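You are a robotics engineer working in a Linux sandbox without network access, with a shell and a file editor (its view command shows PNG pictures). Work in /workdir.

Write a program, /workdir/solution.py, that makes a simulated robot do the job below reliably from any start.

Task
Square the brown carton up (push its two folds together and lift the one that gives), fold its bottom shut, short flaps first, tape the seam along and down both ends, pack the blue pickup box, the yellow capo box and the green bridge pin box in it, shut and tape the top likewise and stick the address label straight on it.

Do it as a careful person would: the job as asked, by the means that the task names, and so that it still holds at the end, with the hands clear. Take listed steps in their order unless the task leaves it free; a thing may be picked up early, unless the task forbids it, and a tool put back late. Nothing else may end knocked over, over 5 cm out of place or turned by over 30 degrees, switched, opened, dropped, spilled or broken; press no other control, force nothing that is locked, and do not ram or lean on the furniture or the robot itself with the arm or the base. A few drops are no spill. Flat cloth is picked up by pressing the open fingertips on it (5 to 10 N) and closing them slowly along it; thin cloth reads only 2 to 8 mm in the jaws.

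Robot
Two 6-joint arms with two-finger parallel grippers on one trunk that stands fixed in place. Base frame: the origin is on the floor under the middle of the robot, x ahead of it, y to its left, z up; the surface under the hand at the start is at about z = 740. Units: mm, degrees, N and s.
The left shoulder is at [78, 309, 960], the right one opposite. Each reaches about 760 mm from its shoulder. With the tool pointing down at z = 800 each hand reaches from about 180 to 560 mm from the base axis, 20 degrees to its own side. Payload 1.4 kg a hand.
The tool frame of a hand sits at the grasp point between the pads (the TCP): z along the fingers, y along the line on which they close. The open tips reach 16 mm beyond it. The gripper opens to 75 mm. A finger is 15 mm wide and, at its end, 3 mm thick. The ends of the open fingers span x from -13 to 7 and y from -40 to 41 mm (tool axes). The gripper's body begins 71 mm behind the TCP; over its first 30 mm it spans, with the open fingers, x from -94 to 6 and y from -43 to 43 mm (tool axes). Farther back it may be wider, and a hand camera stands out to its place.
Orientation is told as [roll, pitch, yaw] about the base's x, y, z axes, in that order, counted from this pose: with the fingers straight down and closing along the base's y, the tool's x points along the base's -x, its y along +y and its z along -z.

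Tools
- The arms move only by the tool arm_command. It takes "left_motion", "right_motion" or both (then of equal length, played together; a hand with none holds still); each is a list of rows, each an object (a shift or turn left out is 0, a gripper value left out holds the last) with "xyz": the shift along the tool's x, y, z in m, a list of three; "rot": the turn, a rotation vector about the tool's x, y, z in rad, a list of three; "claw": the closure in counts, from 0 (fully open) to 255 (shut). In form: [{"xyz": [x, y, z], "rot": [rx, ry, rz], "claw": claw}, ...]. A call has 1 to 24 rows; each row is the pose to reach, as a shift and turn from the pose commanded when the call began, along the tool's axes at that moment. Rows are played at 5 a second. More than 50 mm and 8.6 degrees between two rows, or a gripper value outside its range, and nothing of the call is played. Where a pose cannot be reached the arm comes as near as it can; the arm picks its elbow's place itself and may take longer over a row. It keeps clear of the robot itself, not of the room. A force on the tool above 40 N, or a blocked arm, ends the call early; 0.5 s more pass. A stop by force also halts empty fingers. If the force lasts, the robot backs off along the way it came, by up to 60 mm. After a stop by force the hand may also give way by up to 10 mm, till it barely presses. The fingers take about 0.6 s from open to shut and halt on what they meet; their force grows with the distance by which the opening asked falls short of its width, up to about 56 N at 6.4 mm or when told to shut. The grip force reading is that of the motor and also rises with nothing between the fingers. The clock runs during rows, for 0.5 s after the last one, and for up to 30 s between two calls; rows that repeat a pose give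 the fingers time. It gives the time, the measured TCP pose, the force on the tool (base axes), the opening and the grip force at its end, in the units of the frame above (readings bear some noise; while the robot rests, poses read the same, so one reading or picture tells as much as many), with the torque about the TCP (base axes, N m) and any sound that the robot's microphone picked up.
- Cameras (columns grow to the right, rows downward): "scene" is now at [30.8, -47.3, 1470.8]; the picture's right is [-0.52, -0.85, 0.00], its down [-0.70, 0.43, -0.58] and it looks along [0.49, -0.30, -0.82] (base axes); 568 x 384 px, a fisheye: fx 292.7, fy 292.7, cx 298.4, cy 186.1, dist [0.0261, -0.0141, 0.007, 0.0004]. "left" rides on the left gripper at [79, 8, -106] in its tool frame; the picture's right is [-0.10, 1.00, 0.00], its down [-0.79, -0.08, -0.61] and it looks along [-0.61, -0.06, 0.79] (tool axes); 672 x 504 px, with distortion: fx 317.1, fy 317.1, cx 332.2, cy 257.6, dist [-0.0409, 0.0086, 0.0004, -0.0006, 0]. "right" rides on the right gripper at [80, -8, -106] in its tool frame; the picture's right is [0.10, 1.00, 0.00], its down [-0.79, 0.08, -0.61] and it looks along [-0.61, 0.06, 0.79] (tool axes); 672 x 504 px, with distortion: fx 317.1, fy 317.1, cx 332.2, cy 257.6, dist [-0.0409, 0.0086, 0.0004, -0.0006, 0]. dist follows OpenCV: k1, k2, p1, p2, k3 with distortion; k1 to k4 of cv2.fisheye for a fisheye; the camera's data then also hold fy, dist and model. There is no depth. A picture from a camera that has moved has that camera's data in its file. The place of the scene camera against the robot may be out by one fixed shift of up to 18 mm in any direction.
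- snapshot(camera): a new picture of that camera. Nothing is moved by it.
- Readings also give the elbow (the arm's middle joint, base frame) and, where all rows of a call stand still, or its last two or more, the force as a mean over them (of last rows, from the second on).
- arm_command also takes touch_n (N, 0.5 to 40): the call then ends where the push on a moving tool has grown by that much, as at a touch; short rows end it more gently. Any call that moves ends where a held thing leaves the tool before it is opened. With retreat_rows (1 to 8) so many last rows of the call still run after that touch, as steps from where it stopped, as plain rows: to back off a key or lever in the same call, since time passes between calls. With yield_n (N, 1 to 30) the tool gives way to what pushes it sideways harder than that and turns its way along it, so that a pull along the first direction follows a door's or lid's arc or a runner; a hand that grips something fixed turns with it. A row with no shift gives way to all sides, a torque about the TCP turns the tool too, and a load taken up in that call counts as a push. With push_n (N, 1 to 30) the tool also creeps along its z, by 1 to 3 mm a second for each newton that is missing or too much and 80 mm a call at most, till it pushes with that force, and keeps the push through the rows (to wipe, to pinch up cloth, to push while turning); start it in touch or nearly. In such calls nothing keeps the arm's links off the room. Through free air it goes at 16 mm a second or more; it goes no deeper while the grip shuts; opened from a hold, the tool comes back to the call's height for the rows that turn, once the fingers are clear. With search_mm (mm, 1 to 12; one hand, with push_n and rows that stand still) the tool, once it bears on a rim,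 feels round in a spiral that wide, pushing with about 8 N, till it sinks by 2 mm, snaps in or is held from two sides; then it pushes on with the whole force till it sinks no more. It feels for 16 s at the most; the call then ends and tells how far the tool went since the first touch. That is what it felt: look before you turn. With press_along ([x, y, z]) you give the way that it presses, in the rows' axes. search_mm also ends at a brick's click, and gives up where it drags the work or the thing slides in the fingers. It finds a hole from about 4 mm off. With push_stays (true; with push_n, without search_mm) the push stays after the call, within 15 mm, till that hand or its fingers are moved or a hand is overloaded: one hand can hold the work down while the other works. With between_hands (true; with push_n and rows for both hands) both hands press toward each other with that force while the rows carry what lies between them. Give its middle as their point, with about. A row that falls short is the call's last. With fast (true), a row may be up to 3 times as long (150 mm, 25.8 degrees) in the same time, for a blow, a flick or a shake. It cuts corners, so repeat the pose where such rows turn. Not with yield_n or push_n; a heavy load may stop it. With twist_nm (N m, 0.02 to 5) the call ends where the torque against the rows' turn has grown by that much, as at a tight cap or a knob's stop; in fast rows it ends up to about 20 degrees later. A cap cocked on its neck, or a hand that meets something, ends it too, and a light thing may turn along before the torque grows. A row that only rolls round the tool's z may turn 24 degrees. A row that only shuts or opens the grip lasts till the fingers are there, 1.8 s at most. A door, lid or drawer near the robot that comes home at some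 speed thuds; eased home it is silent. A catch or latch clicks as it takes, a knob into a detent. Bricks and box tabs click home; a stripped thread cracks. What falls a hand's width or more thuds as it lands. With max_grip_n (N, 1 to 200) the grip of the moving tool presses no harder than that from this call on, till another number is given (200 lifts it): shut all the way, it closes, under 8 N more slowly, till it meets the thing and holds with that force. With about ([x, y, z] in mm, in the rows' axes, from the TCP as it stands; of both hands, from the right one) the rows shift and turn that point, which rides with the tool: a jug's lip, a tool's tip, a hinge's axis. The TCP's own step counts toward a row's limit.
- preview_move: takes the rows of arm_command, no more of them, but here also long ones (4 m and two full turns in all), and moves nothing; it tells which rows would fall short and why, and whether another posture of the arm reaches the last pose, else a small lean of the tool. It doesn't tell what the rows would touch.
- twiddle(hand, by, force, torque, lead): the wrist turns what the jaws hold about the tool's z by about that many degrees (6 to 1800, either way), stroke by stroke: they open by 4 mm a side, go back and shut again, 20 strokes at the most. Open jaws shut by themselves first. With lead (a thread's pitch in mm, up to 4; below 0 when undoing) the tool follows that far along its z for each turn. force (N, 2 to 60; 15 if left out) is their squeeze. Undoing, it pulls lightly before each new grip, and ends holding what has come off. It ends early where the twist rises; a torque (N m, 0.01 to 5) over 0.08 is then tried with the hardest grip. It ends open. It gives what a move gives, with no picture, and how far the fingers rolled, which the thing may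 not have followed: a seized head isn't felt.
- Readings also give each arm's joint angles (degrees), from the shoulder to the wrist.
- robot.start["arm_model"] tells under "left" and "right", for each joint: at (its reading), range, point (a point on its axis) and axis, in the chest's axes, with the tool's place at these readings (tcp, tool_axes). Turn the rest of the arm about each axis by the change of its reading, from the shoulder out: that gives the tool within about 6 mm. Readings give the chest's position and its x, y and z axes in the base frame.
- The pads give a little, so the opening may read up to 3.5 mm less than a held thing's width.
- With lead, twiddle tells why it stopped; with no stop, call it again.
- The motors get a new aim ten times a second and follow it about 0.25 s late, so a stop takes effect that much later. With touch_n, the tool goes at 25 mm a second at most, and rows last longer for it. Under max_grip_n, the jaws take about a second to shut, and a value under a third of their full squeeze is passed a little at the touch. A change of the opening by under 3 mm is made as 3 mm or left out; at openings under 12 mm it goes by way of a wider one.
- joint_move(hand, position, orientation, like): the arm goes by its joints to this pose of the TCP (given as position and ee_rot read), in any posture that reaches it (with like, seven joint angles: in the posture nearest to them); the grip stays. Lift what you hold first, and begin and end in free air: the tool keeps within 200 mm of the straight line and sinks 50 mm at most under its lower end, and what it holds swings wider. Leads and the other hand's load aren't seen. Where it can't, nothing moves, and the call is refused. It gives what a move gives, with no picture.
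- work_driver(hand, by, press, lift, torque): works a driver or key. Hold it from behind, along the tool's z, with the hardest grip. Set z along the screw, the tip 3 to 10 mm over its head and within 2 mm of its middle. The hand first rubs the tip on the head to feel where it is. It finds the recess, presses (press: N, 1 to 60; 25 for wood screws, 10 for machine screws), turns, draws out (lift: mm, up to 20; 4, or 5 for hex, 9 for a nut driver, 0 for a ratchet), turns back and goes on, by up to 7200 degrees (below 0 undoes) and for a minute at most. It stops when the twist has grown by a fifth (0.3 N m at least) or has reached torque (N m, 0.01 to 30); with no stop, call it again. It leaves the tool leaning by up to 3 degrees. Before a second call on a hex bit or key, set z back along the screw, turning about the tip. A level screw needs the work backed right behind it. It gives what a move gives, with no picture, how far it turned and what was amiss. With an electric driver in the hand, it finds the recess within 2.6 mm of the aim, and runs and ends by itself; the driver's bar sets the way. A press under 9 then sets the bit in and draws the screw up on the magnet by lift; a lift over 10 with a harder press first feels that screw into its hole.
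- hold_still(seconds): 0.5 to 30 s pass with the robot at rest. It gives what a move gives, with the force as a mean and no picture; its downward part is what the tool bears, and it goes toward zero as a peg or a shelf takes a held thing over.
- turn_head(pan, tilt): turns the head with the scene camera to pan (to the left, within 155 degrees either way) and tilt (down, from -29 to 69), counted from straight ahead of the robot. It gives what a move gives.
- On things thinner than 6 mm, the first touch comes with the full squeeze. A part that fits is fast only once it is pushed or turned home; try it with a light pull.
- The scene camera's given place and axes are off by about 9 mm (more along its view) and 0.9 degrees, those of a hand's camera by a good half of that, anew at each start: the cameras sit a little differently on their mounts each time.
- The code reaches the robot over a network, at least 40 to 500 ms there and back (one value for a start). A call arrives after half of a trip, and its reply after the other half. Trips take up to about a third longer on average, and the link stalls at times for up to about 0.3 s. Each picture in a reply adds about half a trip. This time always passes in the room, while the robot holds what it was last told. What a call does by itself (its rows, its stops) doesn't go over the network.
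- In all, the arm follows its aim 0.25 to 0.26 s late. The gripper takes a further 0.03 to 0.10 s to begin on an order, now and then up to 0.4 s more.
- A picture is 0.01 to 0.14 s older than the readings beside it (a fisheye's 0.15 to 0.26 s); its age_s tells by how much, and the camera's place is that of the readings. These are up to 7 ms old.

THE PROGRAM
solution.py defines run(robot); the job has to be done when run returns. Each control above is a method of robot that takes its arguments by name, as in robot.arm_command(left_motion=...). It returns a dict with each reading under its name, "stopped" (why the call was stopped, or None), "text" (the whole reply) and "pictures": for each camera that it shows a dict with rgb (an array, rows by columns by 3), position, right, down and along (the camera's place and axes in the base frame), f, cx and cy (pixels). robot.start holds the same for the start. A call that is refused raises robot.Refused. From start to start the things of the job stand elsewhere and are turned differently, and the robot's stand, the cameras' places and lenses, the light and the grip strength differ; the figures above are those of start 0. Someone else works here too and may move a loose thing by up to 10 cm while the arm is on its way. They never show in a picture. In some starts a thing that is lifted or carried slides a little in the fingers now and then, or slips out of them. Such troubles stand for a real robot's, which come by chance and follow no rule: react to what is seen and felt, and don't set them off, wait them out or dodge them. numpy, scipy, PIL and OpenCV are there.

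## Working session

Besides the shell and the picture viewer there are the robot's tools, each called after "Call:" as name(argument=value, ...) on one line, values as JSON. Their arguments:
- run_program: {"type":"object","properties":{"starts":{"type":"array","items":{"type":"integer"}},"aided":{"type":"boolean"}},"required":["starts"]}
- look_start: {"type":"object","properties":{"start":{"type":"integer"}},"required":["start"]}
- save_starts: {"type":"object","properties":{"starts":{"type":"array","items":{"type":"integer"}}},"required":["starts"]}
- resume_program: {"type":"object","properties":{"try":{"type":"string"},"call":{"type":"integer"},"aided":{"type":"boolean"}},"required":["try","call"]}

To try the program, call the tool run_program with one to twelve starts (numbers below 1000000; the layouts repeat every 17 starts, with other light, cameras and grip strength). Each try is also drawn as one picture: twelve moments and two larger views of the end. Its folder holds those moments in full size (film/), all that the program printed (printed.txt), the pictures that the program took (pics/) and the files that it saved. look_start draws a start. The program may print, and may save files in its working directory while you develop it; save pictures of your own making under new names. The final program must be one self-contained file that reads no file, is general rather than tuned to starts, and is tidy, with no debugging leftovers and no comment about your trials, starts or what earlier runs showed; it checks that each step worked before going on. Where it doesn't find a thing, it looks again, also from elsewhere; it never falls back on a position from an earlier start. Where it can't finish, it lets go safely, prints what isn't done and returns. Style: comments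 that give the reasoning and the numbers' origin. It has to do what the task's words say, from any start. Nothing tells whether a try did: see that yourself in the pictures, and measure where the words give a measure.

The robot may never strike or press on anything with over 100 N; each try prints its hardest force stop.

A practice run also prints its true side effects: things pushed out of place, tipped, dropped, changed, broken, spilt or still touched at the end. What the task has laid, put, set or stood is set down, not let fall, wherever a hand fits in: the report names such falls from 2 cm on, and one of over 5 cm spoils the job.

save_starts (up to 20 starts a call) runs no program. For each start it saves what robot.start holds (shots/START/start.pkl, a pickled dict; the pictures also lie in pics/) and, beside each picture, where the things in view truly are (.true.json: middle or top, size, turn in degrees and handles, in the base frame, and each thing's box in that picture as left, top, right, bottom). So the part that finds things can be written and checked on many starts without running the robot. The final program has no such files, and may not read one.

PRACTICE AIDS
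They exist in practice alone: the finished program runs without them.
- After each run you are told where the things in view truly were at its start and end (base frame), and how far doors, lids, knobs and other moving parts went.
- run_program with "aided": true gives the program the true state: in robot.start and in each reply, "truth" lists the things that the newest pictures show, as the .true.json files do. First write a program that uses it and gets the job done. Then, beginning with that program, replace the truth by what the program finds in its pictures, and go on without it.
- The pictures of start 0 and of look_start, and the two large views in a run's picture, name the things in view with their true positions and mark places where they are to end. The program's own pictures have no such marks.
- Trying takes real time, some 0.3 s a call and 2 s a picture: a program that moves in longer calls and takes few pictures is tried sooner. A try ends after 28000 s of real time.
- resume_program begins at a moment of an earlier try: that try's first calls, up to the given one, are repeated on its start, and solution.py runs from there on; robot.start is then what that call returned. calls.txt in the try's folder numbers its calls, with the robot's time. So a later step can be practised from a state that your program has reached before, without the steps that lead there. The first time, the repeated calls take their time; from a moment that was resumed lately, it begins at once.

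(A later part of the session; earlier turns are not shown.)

```bash
cd /workdir; ls; wc -l src/*.py dev/*.py
```

```text
dev
pics
runs
shots
solution.py
src
start0
tmp
   325 src/a_core.py
   213 src/b_view.py
   179 src/c_plan.py
    83 src/d_carton.py
    41 src/d_gun.py
   452 src/e_job.py
     7 dev/b.py
    11 dev/crop.py
   118 dev/devlib.py
    19 dev/dry.py
    21 dev/kin.py
   196 dev/lib0.py
   199 dev/lib1.py
     7 dev/mk.py
    13 dev/mont.py
    34 dev/off.py
  1918 total
```

```bash
cd /workdir; cat src/a_core.py
```

```text
import itertools
import pickle  #dev

import cv2
import numpy as np
from scipy.optimize import least_squares
from scipy.spatial.distance import cdist
from scipy.spatial.transform import Rotation

X, Y, Z = np.eye(3)
NONE = np.zeros(3)
TABLE = 740.0


class Trouble(Exception):
    """A step did not come off, and going on would do harm."""


# ---------------------------------------------------------------- geometry

def unit(v):
    return np.asarray(v, float) / np.linalg.norm(v)


def cosd(a):
    return np.cos(np.radians(a))


def sind(a):
    return np.sin(np.radians(a))


def atan2d(y, x):
    return np.degrees(np.arctan2(y, x))


def wrap(a, period=360):
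    return (a + period / 2) % period - period / 2


def rot_x(a):
    c, s = cosd(a), sind(a)
    return np.array([[1, 0, 0], [0, c, -s], [0, s, c]])


def rot_y(a):
    c, s = cosd(a), sind(a)
    return np.array([[c, 0, s], [0, 1, 0], [-s, 0, c]])


def rot_z(a):
    c, s = cosd(a), sind(a)
    return np.array([[c, -s, 0], [s, c, 0], [0, 0, 1]])


def turn(vector):
    """The rotation about a vector by its length in degrees."""
    return cv2.Rodrigues(np.radians(np.asarray(vector, float)))[0]


def turn_of(R):
    return np.degrees(Rotation.from_matrix(R).as_rotvec())


def rpy(roll, pitch, yaw):
    """Tool axes for the robot's roll, pitch and yaw (all 0: fingers down)."""
    return rot_z(yaw) @ rot_y(pitch) @ rot_x(roll) @ np.diag([-1.0, 1.0, -1.0])


def axes(z, x):
    """Axes with this z, and with x as near the given one as can be."""
    z = unit(z)
    x = unit(x - z * (z @ x))
    return np.column_stack([x, np.cross(z, x), z])


def cross_matrix(v):
    return np.cross(np.eye(3), v[..., None, :])


# -------------------------------------------------------------------- arms

# Lengths in mm, from robot.start["arm_model"] and matched to the pose readings.
UPPER_ARM, FOREARM, WRIST_LINK = 264.0, np.array([245.0, 0, 60]), 74.0
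WRIST_TO_TCP = np.array([44.0, 0, 166.3])           # in tool axes
TOOL_IN_WRIST = np.array([[0, 0, 1.0], [0, 1, 0], [-1, 0, 0]])
JOINT_LOW = np.array([-148, -88, 2, -88, 2, -118.0])
JOINT_HIGH = np.array([173, 118, 175, 88, 178, 118.0])
JOINT_LOW[2] = 20       # the elbow is straight at 14 degrees, and near there the arm is hard to steer
# The joints are springs (N m/rad: torque read over lag) with dry friction, which leaves
# each of them short of its aim by this many degrees.
JOINT_SPRING = np.array([80, 80, 80, 10, 10, 10.0])
JOINT_STICK = np.array([0.2, 0.62, 0.56, 0.42, 0.48, 0.36])
MOST_LEAD = 125.0   # an arm that is about 150 mm short of its command counts as blocked
TIP = 16.0          # the fingertips reach so far beyond the TCP
OPEN = 75.0


class Pose:
    """A place of the tool, with what it is to exert there: a force (N) and a moment (N m)."""

    def __init__(self, p, R, force=NONE, moment=NONE):
        self.p, self.R = np.array(p, float), R
        self.force, self.moment = np.array(force, float), np.array(moment, float)

    def shifted(self, by):
        return Pose(self.p + by, self.R, self.force, self.moment)

    def pushing(self, force, at=None):
        """The same place with one more force, which acts at the given point."""
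        lever = NONE if at is None else (at - self.p) / 1000
        return Pose(self.p, self.R, self.force + force, self.moment + np.cross(lever, force))

    def toward(self, other, t):
        R = self.R @ turn(t * turn_of(self.R.T @ other.R))
        return Pose(self.p + t * (other.p - self.p), R, self.force + t * (other.force - self.force),
                    self.moment + t * (other.moment - self.moment))

    def apart(self, other):
        return np.linalg.norm(other.p - self.p), np.linalg.norm(turn_of(self.R.T @ other.R))


def tip_at(point, R):
    return Pose(point - TIP * R[:, 2], R)


class Arm:
    """One arm: its geometry, its errors as calibrated, and what it was last told."""

    def __init__(self, name):
        self.name, self.side = name, 1 if name == "right" else -1
        self.base = np.array([60.0, -300 * self.side, 960])
        self.offset, self.shift = np.zeros(6), np.zeros(3)      # true = read + these
        self.camera = None                  # the hand camera's place and axes in the tool frame
        self.q = self.width = None          # joints and opening as read
        self.told = None                    # the commanded pose, from which the rows count
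        self.goal = None                    # where the tool is meant to be, truly
        self.heading, self.trim = np.zeros(6), np.zeros(6)

    def chain(self, q):
        """Points on the six joint axes, the axes, and the tool's pose, for ideal joints."""
        R = rot_z(self.side * q[0])
        points, along = [self.base, self.base + 20 * R[:, 0]], [self.side * Z, R[:, 1]]
        for angle, link in ((q[1], UPPER_ARM * Z), (q[2] - 90, FOREARM), (q[3], WRIST_LINK * X)):
            R = R @ rot_y(angle)
            points.append(points[-1] + R @ link)
            along.append(R[:, 1])
        along[-1] = -self.side * R[:, 2]
        R = R @ rot_z(-self.side * (q[4] - 90))
        points.append(points[-1])
        along.append(self.side * R[:, 0])
        R = R @ rot_x(self.side * q[5]) @ TOOL_IN_WRIST
        return np.array(points), np.array(along), Pose(points[-1] + R @ WRIST_TO_TCP, R)

    def solve(self, p, R):
        """Ideal joints for a pose, elbow up; far outside the limits where it is out of reach."""
        wrist = p - R @ WRIST_TO_TCP - self.base
        yaw = atan2d(wrist[1], wrist[0])
        M = rot_z(-yaw) @ R @ TOOL_IN_WRIST.T
        swing, dip = np.degrees(np.arcsin(np.clip(M[1, 0], -1, 1))), atan2d(-M[2, 0], M[0, 0])
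        M = rot_z(-swing) @ rot_y(-dip) @ M
        out = np.hypot(wrist[0], wrist[1]) - 20 - WRIST_LINK * cosd(dip)
        up = wrist[2] + WRIST_LINK * sind(dip)
        span = np.hypot(out, up)
        cosine = (UPPER_ARM ** 2 + span ** 2 - FOREARM @ FOREARM) / (2 * UPPER_ARM * span)
        if abs(cosine) > 1:
            return JOINT_HIGH + 30 + 100 * (abs(cosine) - 1)
        shoulder = 90 - atan2d(up, out) - np.degrees(np.arccos(cosine))
        forearm = atan2d(FOREARM[2], FOREARM[0]) - atan2d(up - UPPER_ARM * cosd(shoulder),
                                                          out - UPPER_ARM * sind(shoulder))
        return np.array([self.side * yaw, shoulder, forearm - shoulder + 90, dip - forearm,
                         90 - self.side * swing, self.side * atan2d(M[2, 1], M[1, 1])])

    def pose_at(self, q):
        """The tool's true pose where the joints read q."""
        return self.chain(q + self.offset)[2].shifted(self.shift)

    def joints_for(self, pose):
        """What the joints read when the tool is truly at this pose."""
        return self.solve(pose.p - self.shift, pose.R) - self.offset

    @property
    def pose(self):
        return self.pose_at(self.q)

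    def jacobian(self, q):
        points, along, tool = self.chain(q)
        return np.hstack([np.cross(along, (tool.p - points) / 1000), along]).T

    def wind_up(self, pose, q):
        """How far the joints must be told beyond q for their springs to exert the pose's load."""
        if not (pose.force.any() or pose.moment.any()):
            return np.zeros(6)
        jacobian = self.jacobian(q)
        wound = jacobian.T @ np.r_[pose.force, pose.moment] / JOINT_SPRING
        return np.degrees(wound) * min(1, MOST_LEAD / (1000 * np.linalg.norm(jacobian[:3] @ wound)))

    def force_at(self, point):
        """The force that the tool exerts at a point, from how far the joints lag behind their command."""
        lag = self.solve(self.told.p, self.told.R) - self.q - JOINT_STICK * self.heading - self.trim
        per_newton = np.column_stack([self.wind_up(self.pose.pushing(axis, point), self.q) for axis in np.eye(3)])
        return np.linalg.lstsq(per_newton / JOINT_STICK[:, None], lag / JOINT_STICK, rcond=None)[0]

    def room(self, pose):
        """Degrees left to the nearest joint limit, at the pose and at the command for it."""
        q = self.joints_for(pose)
        both = np.array([q, q + self.wind_up(pose, q)])
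        return min((both - JOINT_LOW).min(), (JOINT_HIGH - both).min())

    def command_for(self, pose):
        """The pose to command so that the tool comes to this one, with its load and friction."""
        q = self.joints_for(pose)
        step = q - self.joints_for(self.goal)
        self.heading = np.clip(self.heading + step / 0.15, -1, 1)
        self.goal = pose
        q = q + self.wind_up(pose, q) + JOINT_STICK * self.heading + self.trim
        return self.chain(np.clip(q, JOINT_LOW + 0.3, JOINT_HIGH - 0.3))[2]

    def line(self, poses, speed, spin=35.0):
        """Rows from the present goal straight through the poses, at so many mm and degrees a second."""
        rows, last = [], self.goal
        for pose in poses:
            mm, degrees = last.apart(pose)
            newtons = np.linalg.norm(pose.force - last.force)
            n = int(np.ceil(max(5 * mm / speed, 5 * degrees / spin, newtons / 2.5, 1e-6)))
            rows += [last.toward(pose, (i + 1) / n) for i in range(n)]
            last = pose
        return rows

    def swing(self, first, last, step=38.0, angle=7.0):
        """Rows from one pose to another with all joints turning evenly."""
        a, b = self.joints_for(first), self.joints_for(last)
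        probe = [self.pose_at(a + (b - a) * t) for t in np.linspace(0, 1, 9)]
        gaps = np.array([p.apart(q) for p, q in zip(probe, probe[1:])]).max(0)
        n = int(np.ceil(8 * max(gaps[0] / step, gaps[1] / angle, 1e-6)))
        rows = []
        for t in np.arange(1, n + 1) / n:
            at, load = self.pose_at(a + (b - a) * t), first.toward(last, t)
            rows.append(Pose(at.p, at.R, load.force, load.moment))
        return rows


def claw(width):
    return int(np.clip(round(255 * (1 - width / OPEN)), 0, 255))


class Body:
    """The robot, moved in true poses."""

    def __init__(self, robot):
        self.robot = robot
        self.left, self.right = self.arms = Arm("left"), Arm("right")
        self.head = (NONE, np.eye(3))       # the scene camera's error, in its own axes
        self.take(robot.start)
        self.start_afresh()

    def take(self, reply):
        self.reply = reply
        for arm in self.arms:
            read = Pose(reply[arm.name + "_position"], rpy(*reply[arm.name + "_ee_rot"]))
            arm.q, arm.width = arm.solve(read.p, read.R), reply[arm.name + "_grip_width"]

    def start_afresh(self):
        """At the start and after any stop, both arms count their rows from where they are read."""
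        for arm in self.arms:
            arm.told, arm.goal = arm.chain(arm.q)[2], arm.pose
            arm.heading = np.zeros(6)

    def play(self, paths, widths=None, **options):
        """Plays a list of poses for each arm, together. Tells whether they ran to their end."""
        count = max(len(path) for path in paths.values())
        for arm, path in paths.items():
            if min(arm.room(pose) for pose in path) < -2:
                DEV.note('dry', 'unreachable', [(i, len(path), p.p, arm.joints_for(p).round()) for i, p in enumerate(path) if arm.room(p) < -2][::3])  #dev
                raise Trouble(f"the {arm.name} arm cannot reach")
        last, rows = {arm: arm.told for arm in paths}, []
        for i in range(count):
            row = {arm: arm.command_for(path[min(i, len(path) - 1)]) for arm, path in paths.items()}
            gaps = np.array([last[arm].apart(row[arm]) for arm in paths]).max(0)
            n = int(max(gaps[0] / 48, gaps[1] / 8.3)) + 1       # a row may be 50 mm and 8.6 degrees
            rows += [{arm: last[arm].toward(row[arm], (k + 1) / n) for arm in paths} for k in range(n)]
            last = row
        for first in range(0, len(rows), 24):
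            motions = {}
            for arm in paths:
                poses, old = [row[arm] for row in rows[first:first + 24]], arm.told
                grip = {"claw": claw(widths[arm])} if widths and arm in widths else {}
                motions[arm.name + "_motion"] = [
                    {"xyz": (old.R.T @ (pose.p - old.p) / 1000).tolist(),
                     "rot": np.radians(turn_of(old.R.T @ pose.R)).tolist(), **grip} for pose in poses]
                arm.told = poses[-1]
            self.take(self.robot.arm_command(**motions, **options))
            DEV.moved(self, paths)  #dev
            if self.reply["stopped"] or "out of reach" in self.reply["text"]:
                self.start_afresh()
                return False
        return True

    def move(self, goals, speed=150.0, spin=35.0, widths=None, **options):
        """Moves arms in straight lines, each to a pose or through a list of them."""
        paths = {arm: arm.line(goal if isinstance(goal, list) else [goal], speed, spin)
                 for arm, goal in goals.items()}
        return self.play(paths, widths, **options)

    def settle(self, *arms, within=1.2):
        """Takes out what the joints still lack of their goals; for tools that touch nothing."""
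        for attempt in range(5):
            off = [arm for arm in arms if max(np.array(arm.pose.apart(arm.goal)) * [1, 2]) > within]
            if not off:
                break
            for arm in off if attempt else ():      # the first time, they may only be late
                error = arm.joints_for(arm.goal) - arm.q
                worth = abs(error) > 0.08
                # A joint that overshot has to cross its whole friction band first.
                arm.trim += worth * error * np.where(error * arm.heading > 0, 1.0, 0.4)
                arm.heading = np.where(worth, np.sign(error), arm.heading)
            self.play({arm: [arm.goal] * 2 for arm in off})

    def grip(self, widths, **options):
        self.play({arm: [arm.goal] * 4 for arm in widths}, widths, **options)

    def look(self, camera):
        picture = self.robot.snapshot(camera=camera)
        DEV.looked(self, camera, picture)  #dev
        return View(picture["pictures"][camera], self, camera)
```

```bash
cd /workdir; cat src/c_plan.py src/d_carton.py src/d_gun.py
```

```text
# ------------------------------------------------------ keeping clear of things

class Block:
    """A box-shaped piece of the room."""

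    def __init__(self, centre, R, size):
        self.p, self.R, self.half = np.array(centre, float), R, np.array(size, float) / 2

    def at(self, x=0.0, y=0.0, z=0.0):
        return self.p + self.R @ [x, y, z]


ROOM = [Block([600, 0, TABLE - 200], np.eye(3), [2000, 3000, 400]),     # the table's plane
        Block([20, 0, 875], np.eye(3), [170, 700, 70]),                 # the beam that bears the arms
        Block([0, 0, 1000], np.eye(3), [150, 170, 1000])]               # the trunk and the head's mast


def hand_shape(width):
    """Balls (x, y, z, radius) in the tool frame that stand for the fingers, palm, motor and camera."""
    balls = []
    for side in (1, -1):
        end, root = finger_points(width, side).reshape(2, 4, 3)
        for t in (0, 0.15, 0.33, 0.55, 0.78, 1):
            corners = end + t * (root - end)
            balls += [[*p, 0] for p in corners]
            if t > 0.3:
                balls += [[*(corners[0] + corners[2]) / 2, 0], [*(corners[1] + corners[3]) / 2, 0]]
    balls += [[x, y, -82, 14] for x in (-82, -44, -6) for y in (-33, 0, 33)]
    balls += [[-44, 0, z, 34] for z in (-115, -140)] + [[5, 0, -140, 10], [30, 0, -132, 10], [55, 0, -124, 10], [84, 0, -116, 20]]
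    return np.array(balls, float)


class Shape:
    """An arm with its hand at one opening and what it carries (balls in the tool frame)."""

    def __init__(self, arm, width, load=None):
        self.arm, self.balls = arm, hand_shape(width)
        # The fingertips may touch; farther back, more room is wanted, up to 12 mm.
        self.want = np.clip(0.2 * (TIP - self.balls[:, 2]) - 3, -3, 12)
        if load is not None:
            self.balls, self.want = np.vstack([self.balls, load]), np.r_[self.want, np.zeros(len(load))]

    def spheres(self, pose, as_told=False):
        """Middles, radii and wanted room of the balls of the hand, its load, the wrist and the forearm."""
        q = self.arm.joints_for(pose)
        if as_told:
            q = q + self.arm.wind_up(pose, q)
            pose = self.arm.pose_at(q)
        joints, along, _ = self.arm.chain(q + self.arm.offset)
        elbow, wrist, swivel = joints[2:5] + self.arm.shift
        back = -self.arm.side * along[4]        # the side on which the swivel's motor stands out
        reach = unit(wrist - elbow)
        tube = turn(np.degrees(np.arctan2(FOREARM[2], FOREARM[0])) * along[3]) @ reach
        limb = [[*swivel, 36], [*swivel + 45 * back, 36], [*swivel + 72 * back, 38], [*wrist, 40],
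                [*(wrist + swivel) / 2 + 25 * back, 36], [*elbow, 44]]
        limb += [[*wrist - mm * tube, 35] for mm in (45, 90, 135, 180, 225)]
        limb = np.array(limb)
        return (np.vstack([pose.p + self.balls[:, :3] @ pose.R.T, limb[:, :3]]), np.r_[self.balls[:, 3], limb[:, 3]],
                np.r_[self.want, [12] * len(limb)])


class Obstacles:
    """Blocks to keep clear of, and the other arm: its shape, followed by one or more poses."""

    def __init__(self, blocks, other=None):
        blocks = ROOM + list(blocks)
        self.p, self.R, self.half = (np.array([getattr(b, k) for b in blocks]) for k in ("p", "R", "half"))
        self.other = other and {told: [np.concatenate(part) for part in zip(*(other[0].spheres(pose, told) for pose in other[1:]))]
                                for told in (False, True)}

    def spare(self, shape, pose):
        """Millimetres of room beyond what is wanted, where it is least."""
        points, radii, want = shape.spheres(pose)
        out = abs((points - self.p[:, None]) @ self.R) - self.half[:, None]
        gap = (np.linalg.norm(np.maximum(out, 0), axis=2) + np.minimum(out.max(2), 0)).min(0)
        if self.other:
            middles, sizes, _ = self.other[False]
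            gap = np.minimum(gap, (cdist(points, middles) - sizes).min(1) - 6)
            # The robot itself keeps the commanded wrists and forearms (the big balls) about 4 cm from the other arm.
            middles, sizes, _ = self.other[True]
            between = cdist(shape.spheres(pose, True)[0], middles) - sizes - 40 + want[:, None]
            gap = np.minimum(gap, np.where(np.maximum(radii[:, None], sizes) > 34, between, np.inf).min(1))
        return (gap - radii - want).min()


def ease(shape, stations, at_least=-np.inf):
    """How well an arm does at (pose, obstacles) stations: below 0 it can't, and 1 is ample."""
    worst = 1.0
    for pose, obstacles in stations:
        worst = min(worst, shape.arm.room(pose) / 12)
        if worst > at_least:
            # Since the fingertips touch, 3 mm to spare is the most that a working pose can have.
            worst = min(worst, obstacles.spare(shape, pose) / 6 + 0.6)
        if worst <= at_least:
            break
    return worst


def best_of(options, what):
    """Of (cost, shape, stations, answer) options, the answer whose ease less its cost is greatest."""
    score, best, its_ease = -np.inf, None, -np.inf
    for cost, shape, stations, answer in sorted(options, key=lambda option: option[0]):
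        if 1 - cost <= score:
            break
        found = ease(shape, stations, score + cost)
        if found - cost > score:
            score, best, its_ease = found - cost, answer, found
            DEV.best = shape, stations, answer  #dev
    DEV.chose(what, its_ease, score)  #dev
    if its_ease < -0.5:
        raise Trouble(f"no way to {what}")
    return best


def best_pair(lefts, rights, what):
    """The same for two arms that pass their stations together, and so need room from each other."""
    ranked = []
    for options in (lefts, rights):
        found = []
        for cost, shape, stations, answer in sorted(options, key=lambda option: option[0]):
            its_ease = ease(shape, stations, -0.5) if len(found) < 40 else -1
            if its_ease > -0.5:
                found.append((its_ease - cost, its_ease, shape, [pose for pose, _ in stations], answer))
        ranked.append(found)
    score, best = -np.inf, None
    for left, right in sorted(itertools.product(*ranked), key=lambda pair: -pair[0][0] - pair[1][0]):
        alone = left[0] + right[0]
        if alone <= score:
            break
        between = ease(right[2], ((pose, Obstacles([], (left[2], other))) for pose, other in zip(right[3], left[3])), score - alone + 1)
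        if between > -0.5 and alone + between - 1 > score:
            score, best = alone + between - 1, (left[4], right[4])
            DEV.pair = left[1], right[1], between  #dev
    DEV.note('choose', what, [len(r) for r in ranked], round(score, 2), best, best and np.round(DEV.pair, 2))  #dev
    if best is None:
        raise Trouble(f"no way to {what}")
    return best


def route(shape, obstacles, first, last):
    """Rows for a free way between two poses: the shortest clear one over up to two stops."""
    arm, chance = shape.arm, np.random.default_rng(0)
    a, b = arm.joints_for(first), arm.joints_for(last)
    ends = [min(obstacles.spare(shape, pose), 14) - 1 for pose in (first, last)]

    def stop(end, t, wide):
        """A posture near one end, or on the way, and higher up."""
        pose = arm.pose_at(a + t * (b - a)) if end is None else end
        lift = chance.uniform(0, 1.5) * Z - chance.uniform(0, 1) * pose.R[:, 2] + chance.normal(0, 0.3, 3)
        q = arm.joints_for(pose.shifted(wide * lift))
        if (q > JOINT_HIGH + 25).all():
            q = arm.joints_for(pose) + chance.normal(0, 12, 6) - [0, 15, 0, 15, 0, 0]
        return np.clip(q + chance.normal(0, wide / 25, 6), JOINT_LOW + 8, JOINT_HIGH - 8)

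    ways = [[a, b]]
    for wide in np.repeat([50, 90, 140, 200], 25):
        ways += [[a, stop(None, chance.uniform(0.2, 0.8), wide), b], [a, stop(first, 0, wide), stop(last, 1, wide), b]]
    ways.sort(key=lambda way: np.linalg.norm(np.diff(way, axis=0) * [2, 2, 2, 1, 1, 0.5], axis=1).sum())
    best = (-np.inf, None)
    for way in ways:
        poses = [first] + [Pose(at.p, at.R, last.force, last.moment) for at in map(arm.pose_at, way[1:-1])] + [last]
        rows, worst = [row for p, q in zip(poses, poses[1:]) for row in arm.swing(p, q)], 0.0
        for row in rows[len(rows) // 2:] + rows[:len(rows) // 2]:
            # Near its ends a way can't have more room than they have.
            want = min(14, *(end + (0.15 - min(end, 0) / 60) * np.linalg.norm(row.p - pose.p)
                             for end, pose in zip(ends, (first, last))))
            worst = min(worst, obstacles.spare(shape, row) - want)
            if worst <= best[0]:
                break
        if worst > best[0]:
            best = (worst, rows)
        if worst == 0:
            break
    DEV.note('route', arm.name, round(best[0], 1), len(best[1]), np.round(ends), [round(obstacles.spare(shape, r)) for r in best[1]] if min(ends) < -6 else '')  #dev
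    if best[0] < -22:
        raise Trouble(f"no free way for the {arm.name} arm")
    return best[1]


# ------------------------------------------------------------------ the carton

CARD = 3.5
LONG, WIDE, TALL = 220.0, 150.0, 101.5      # inside; the folds hinge at the inner faces
FLAP = 74.7


class Carton:
    """The carton in its own axes: x along its length to the right, y from its bottom to its top.

    Its origin is the middle of the front wall's inner face, and z points from there into it.
    square is the angle of the folds: 0 when flat, 90 when squared up.
    """
    SIDES = ("front", "right", "back", "left")

    def __init__(self, p, R, square, flaps=None):
        self.p, self.R, self.square = np.array(p, float), R, square
        self.flaps = dict(flaps or {(side, end): 0.0 for side in self.SIDES for end in (-1, 1)})

    def at(self, x=0.0, y=0.0, z=0.0):
        return self.p + self.R @ [x, y, z]

    @property
    def middle(self):
        return self.at(x=WIDE / 2 * cosd(self.square), z=WIDE / 2 * sind(self.square))

    def moved(self, middle, R):
        return Carton(middle - R @ self.R.T @ (self.middle - self.p), R, self.square, self.flaps)

    def folded(self, square, fixed="front"):
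        """The carton with its folds at another angle, and one long wall where it was."""
        shift = self.wall(fixed).p - Carton(self.p, self.R, square).wall(fixed).p
        return Carton(self.p + shift, self.R, square, self.flaps)

    def bent(self, flaps):
        return Carton(self.p, self.R, self.square, {**self.flaps, **flaps})

    @property
    def upper_end(self):
        return 1 if self.R[2, 1] > 0 else -1

    @property
    def near_side(self):
        return "front" if self.R[0, 2] > 0 else "back"

    @property
    def far_side(self):
        return "back" if self.R[0, 2] > 0 else "front"

    def wall(self, side):
        """A wall as a block: x along it, y to the top, z inward."""
        c, s = WIDE * cosd(self.square), WIDE * sind(self.square)
        x, z, angle, length = {"front": (0, 0, 0, LONG), "back": (c, s, 180, LONG),
                               "right": (c / 2 + LONG / 2, s / 2, self.square, WIDE),
                               "left": (c / 2 - LONG / 2, s / 2, self.square + 180, WIDE)}[side]
        R = self.R @ rot_y(-angle)
        return Block(self.at(x=x, z=z) - CARD / 2 * R[:, 2], R, [length, TALL, CARD])

    def flap(self, side, end, angle=None):
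        """A flap (end -1: at the bottom, 1: at the top) as a block in the axes of its wall."""
        wall = self.wall(side)
        R = wall.R @ rot_x(end * (self.flaps[side, end] if angle is None else angle))
        hinge = wall.at(y=end * (TALL / 2 - (0 if side in ("front", "back") else CARD)))    # short ones lie deeper
        return Block(hinge + end * FLAP / 2 * R[:, 1], R, [2 * wall.half[0] - 2 * CARD, FLAP, CARD])

    def blocks(self, without=()):
        return [self.wall(side) for side in self.SIDES] + [self.flap(*key) for key in self.flaps if key not in without]

    @property
    def lowest(self):
        return min(block.p[2] - abs(block.R[2]) @ block.half for block in self.blocks())

    def set_down(self, middle, R):
        """The carton standing on the table with these axes, its middle over the given point."""
        carton = self.moved(middle, R)
        return carton.moved(middle + (TABLE - carton.lowest) * Z, R)

    def way_to(self, goal, steps):
        """The carton as it turns and shifts evenly to the goal, always on the table."""
        poses = (Pose(self.middle, self.R).toward(Pose(goal.middle, goal.R), t) for t in np.linspace(0, 1, steps + 1))
        return [self.set_down(pose.p, pose.R) for pose in poses]


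# ---------------------------------------------------------------- the tape gun
# Its axes: the origin in the middle of the roller, x from the handle toward the head, y toward the
# blade, z along the roller to the open side, which is up where it lies.

ROLLER = 12.0
ROLL, ROLL_RADIUS = np.array([-102.5, 60.3, 0]), 52.5
HANDLE = np.array([-182.0, 32, -5])
SLANT = 10.0
GUN_WEIGHT, GUN_MIDDLE = 4.2, np.array([-120.0, 45, 0])
GUN_BALLS = np.array([[*ROLL[:2] + 28 * np.array([cosd(a), sind(a)]), 0, 28] for a in range(0, 360, 45)] +
                     [[-x, 32, 0, 15] for x in (160, 190, 250, 285)] + [[-45, 22, z, 14] for z in (-16, 14)] +
                     [[0, 0, z, 9] for z in (-18, 16)])


def gun_in_tool(slant):
    """The gun's pose in the frame of the tool that holds it, the camera toward its head."""
    R = (rot_z(180) @ rpy(0, slant, 0)).T
    return Pose(-R @ HANDLE, R)


def wielding(held, roller, R):
    """The tool's pose, bearing the gun's weight, for a pose of the gun."""
    tool = R @ held.R.T
    return Pose(roller - tool @ held.p, tool).pushing(GUN_WEIGHT * Z, roller + R @ GUN_MIDDLE)


def gun_axes(way, lean):
    """The gun upright on its way, the blade behind, the handle leaning ahead."""
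    x, y = -sind(lean) * way - cosd(lean) * Z, -cosd(lean) * way + sind(lean) * Z
    return np.column_stack([x, y, np.cross(x, y)])


def on_seam(carton, s):
    """The roller's middle, and the way that it presses, s mm along the tape from the middle of the seam."""
    way = carton.R[:, 0] * np.sign(carton.R[1, 0])
    flat, arc = LONG / 2 + CARD, np.pi / 2 * ROLLER
    bend = np.sign(s) * np.clip(90 * (abs(s) - flat) / arc, 0, 90)
    out = cosd(bend) * Z + sind(bend) * way
    return carton.middle + np.clip(s, -flat, flat) * way + (TALL / 2 + CARD / 2 - max(0, abs(s) - flat - arc)) * Z + ROLLER * out, -out
```

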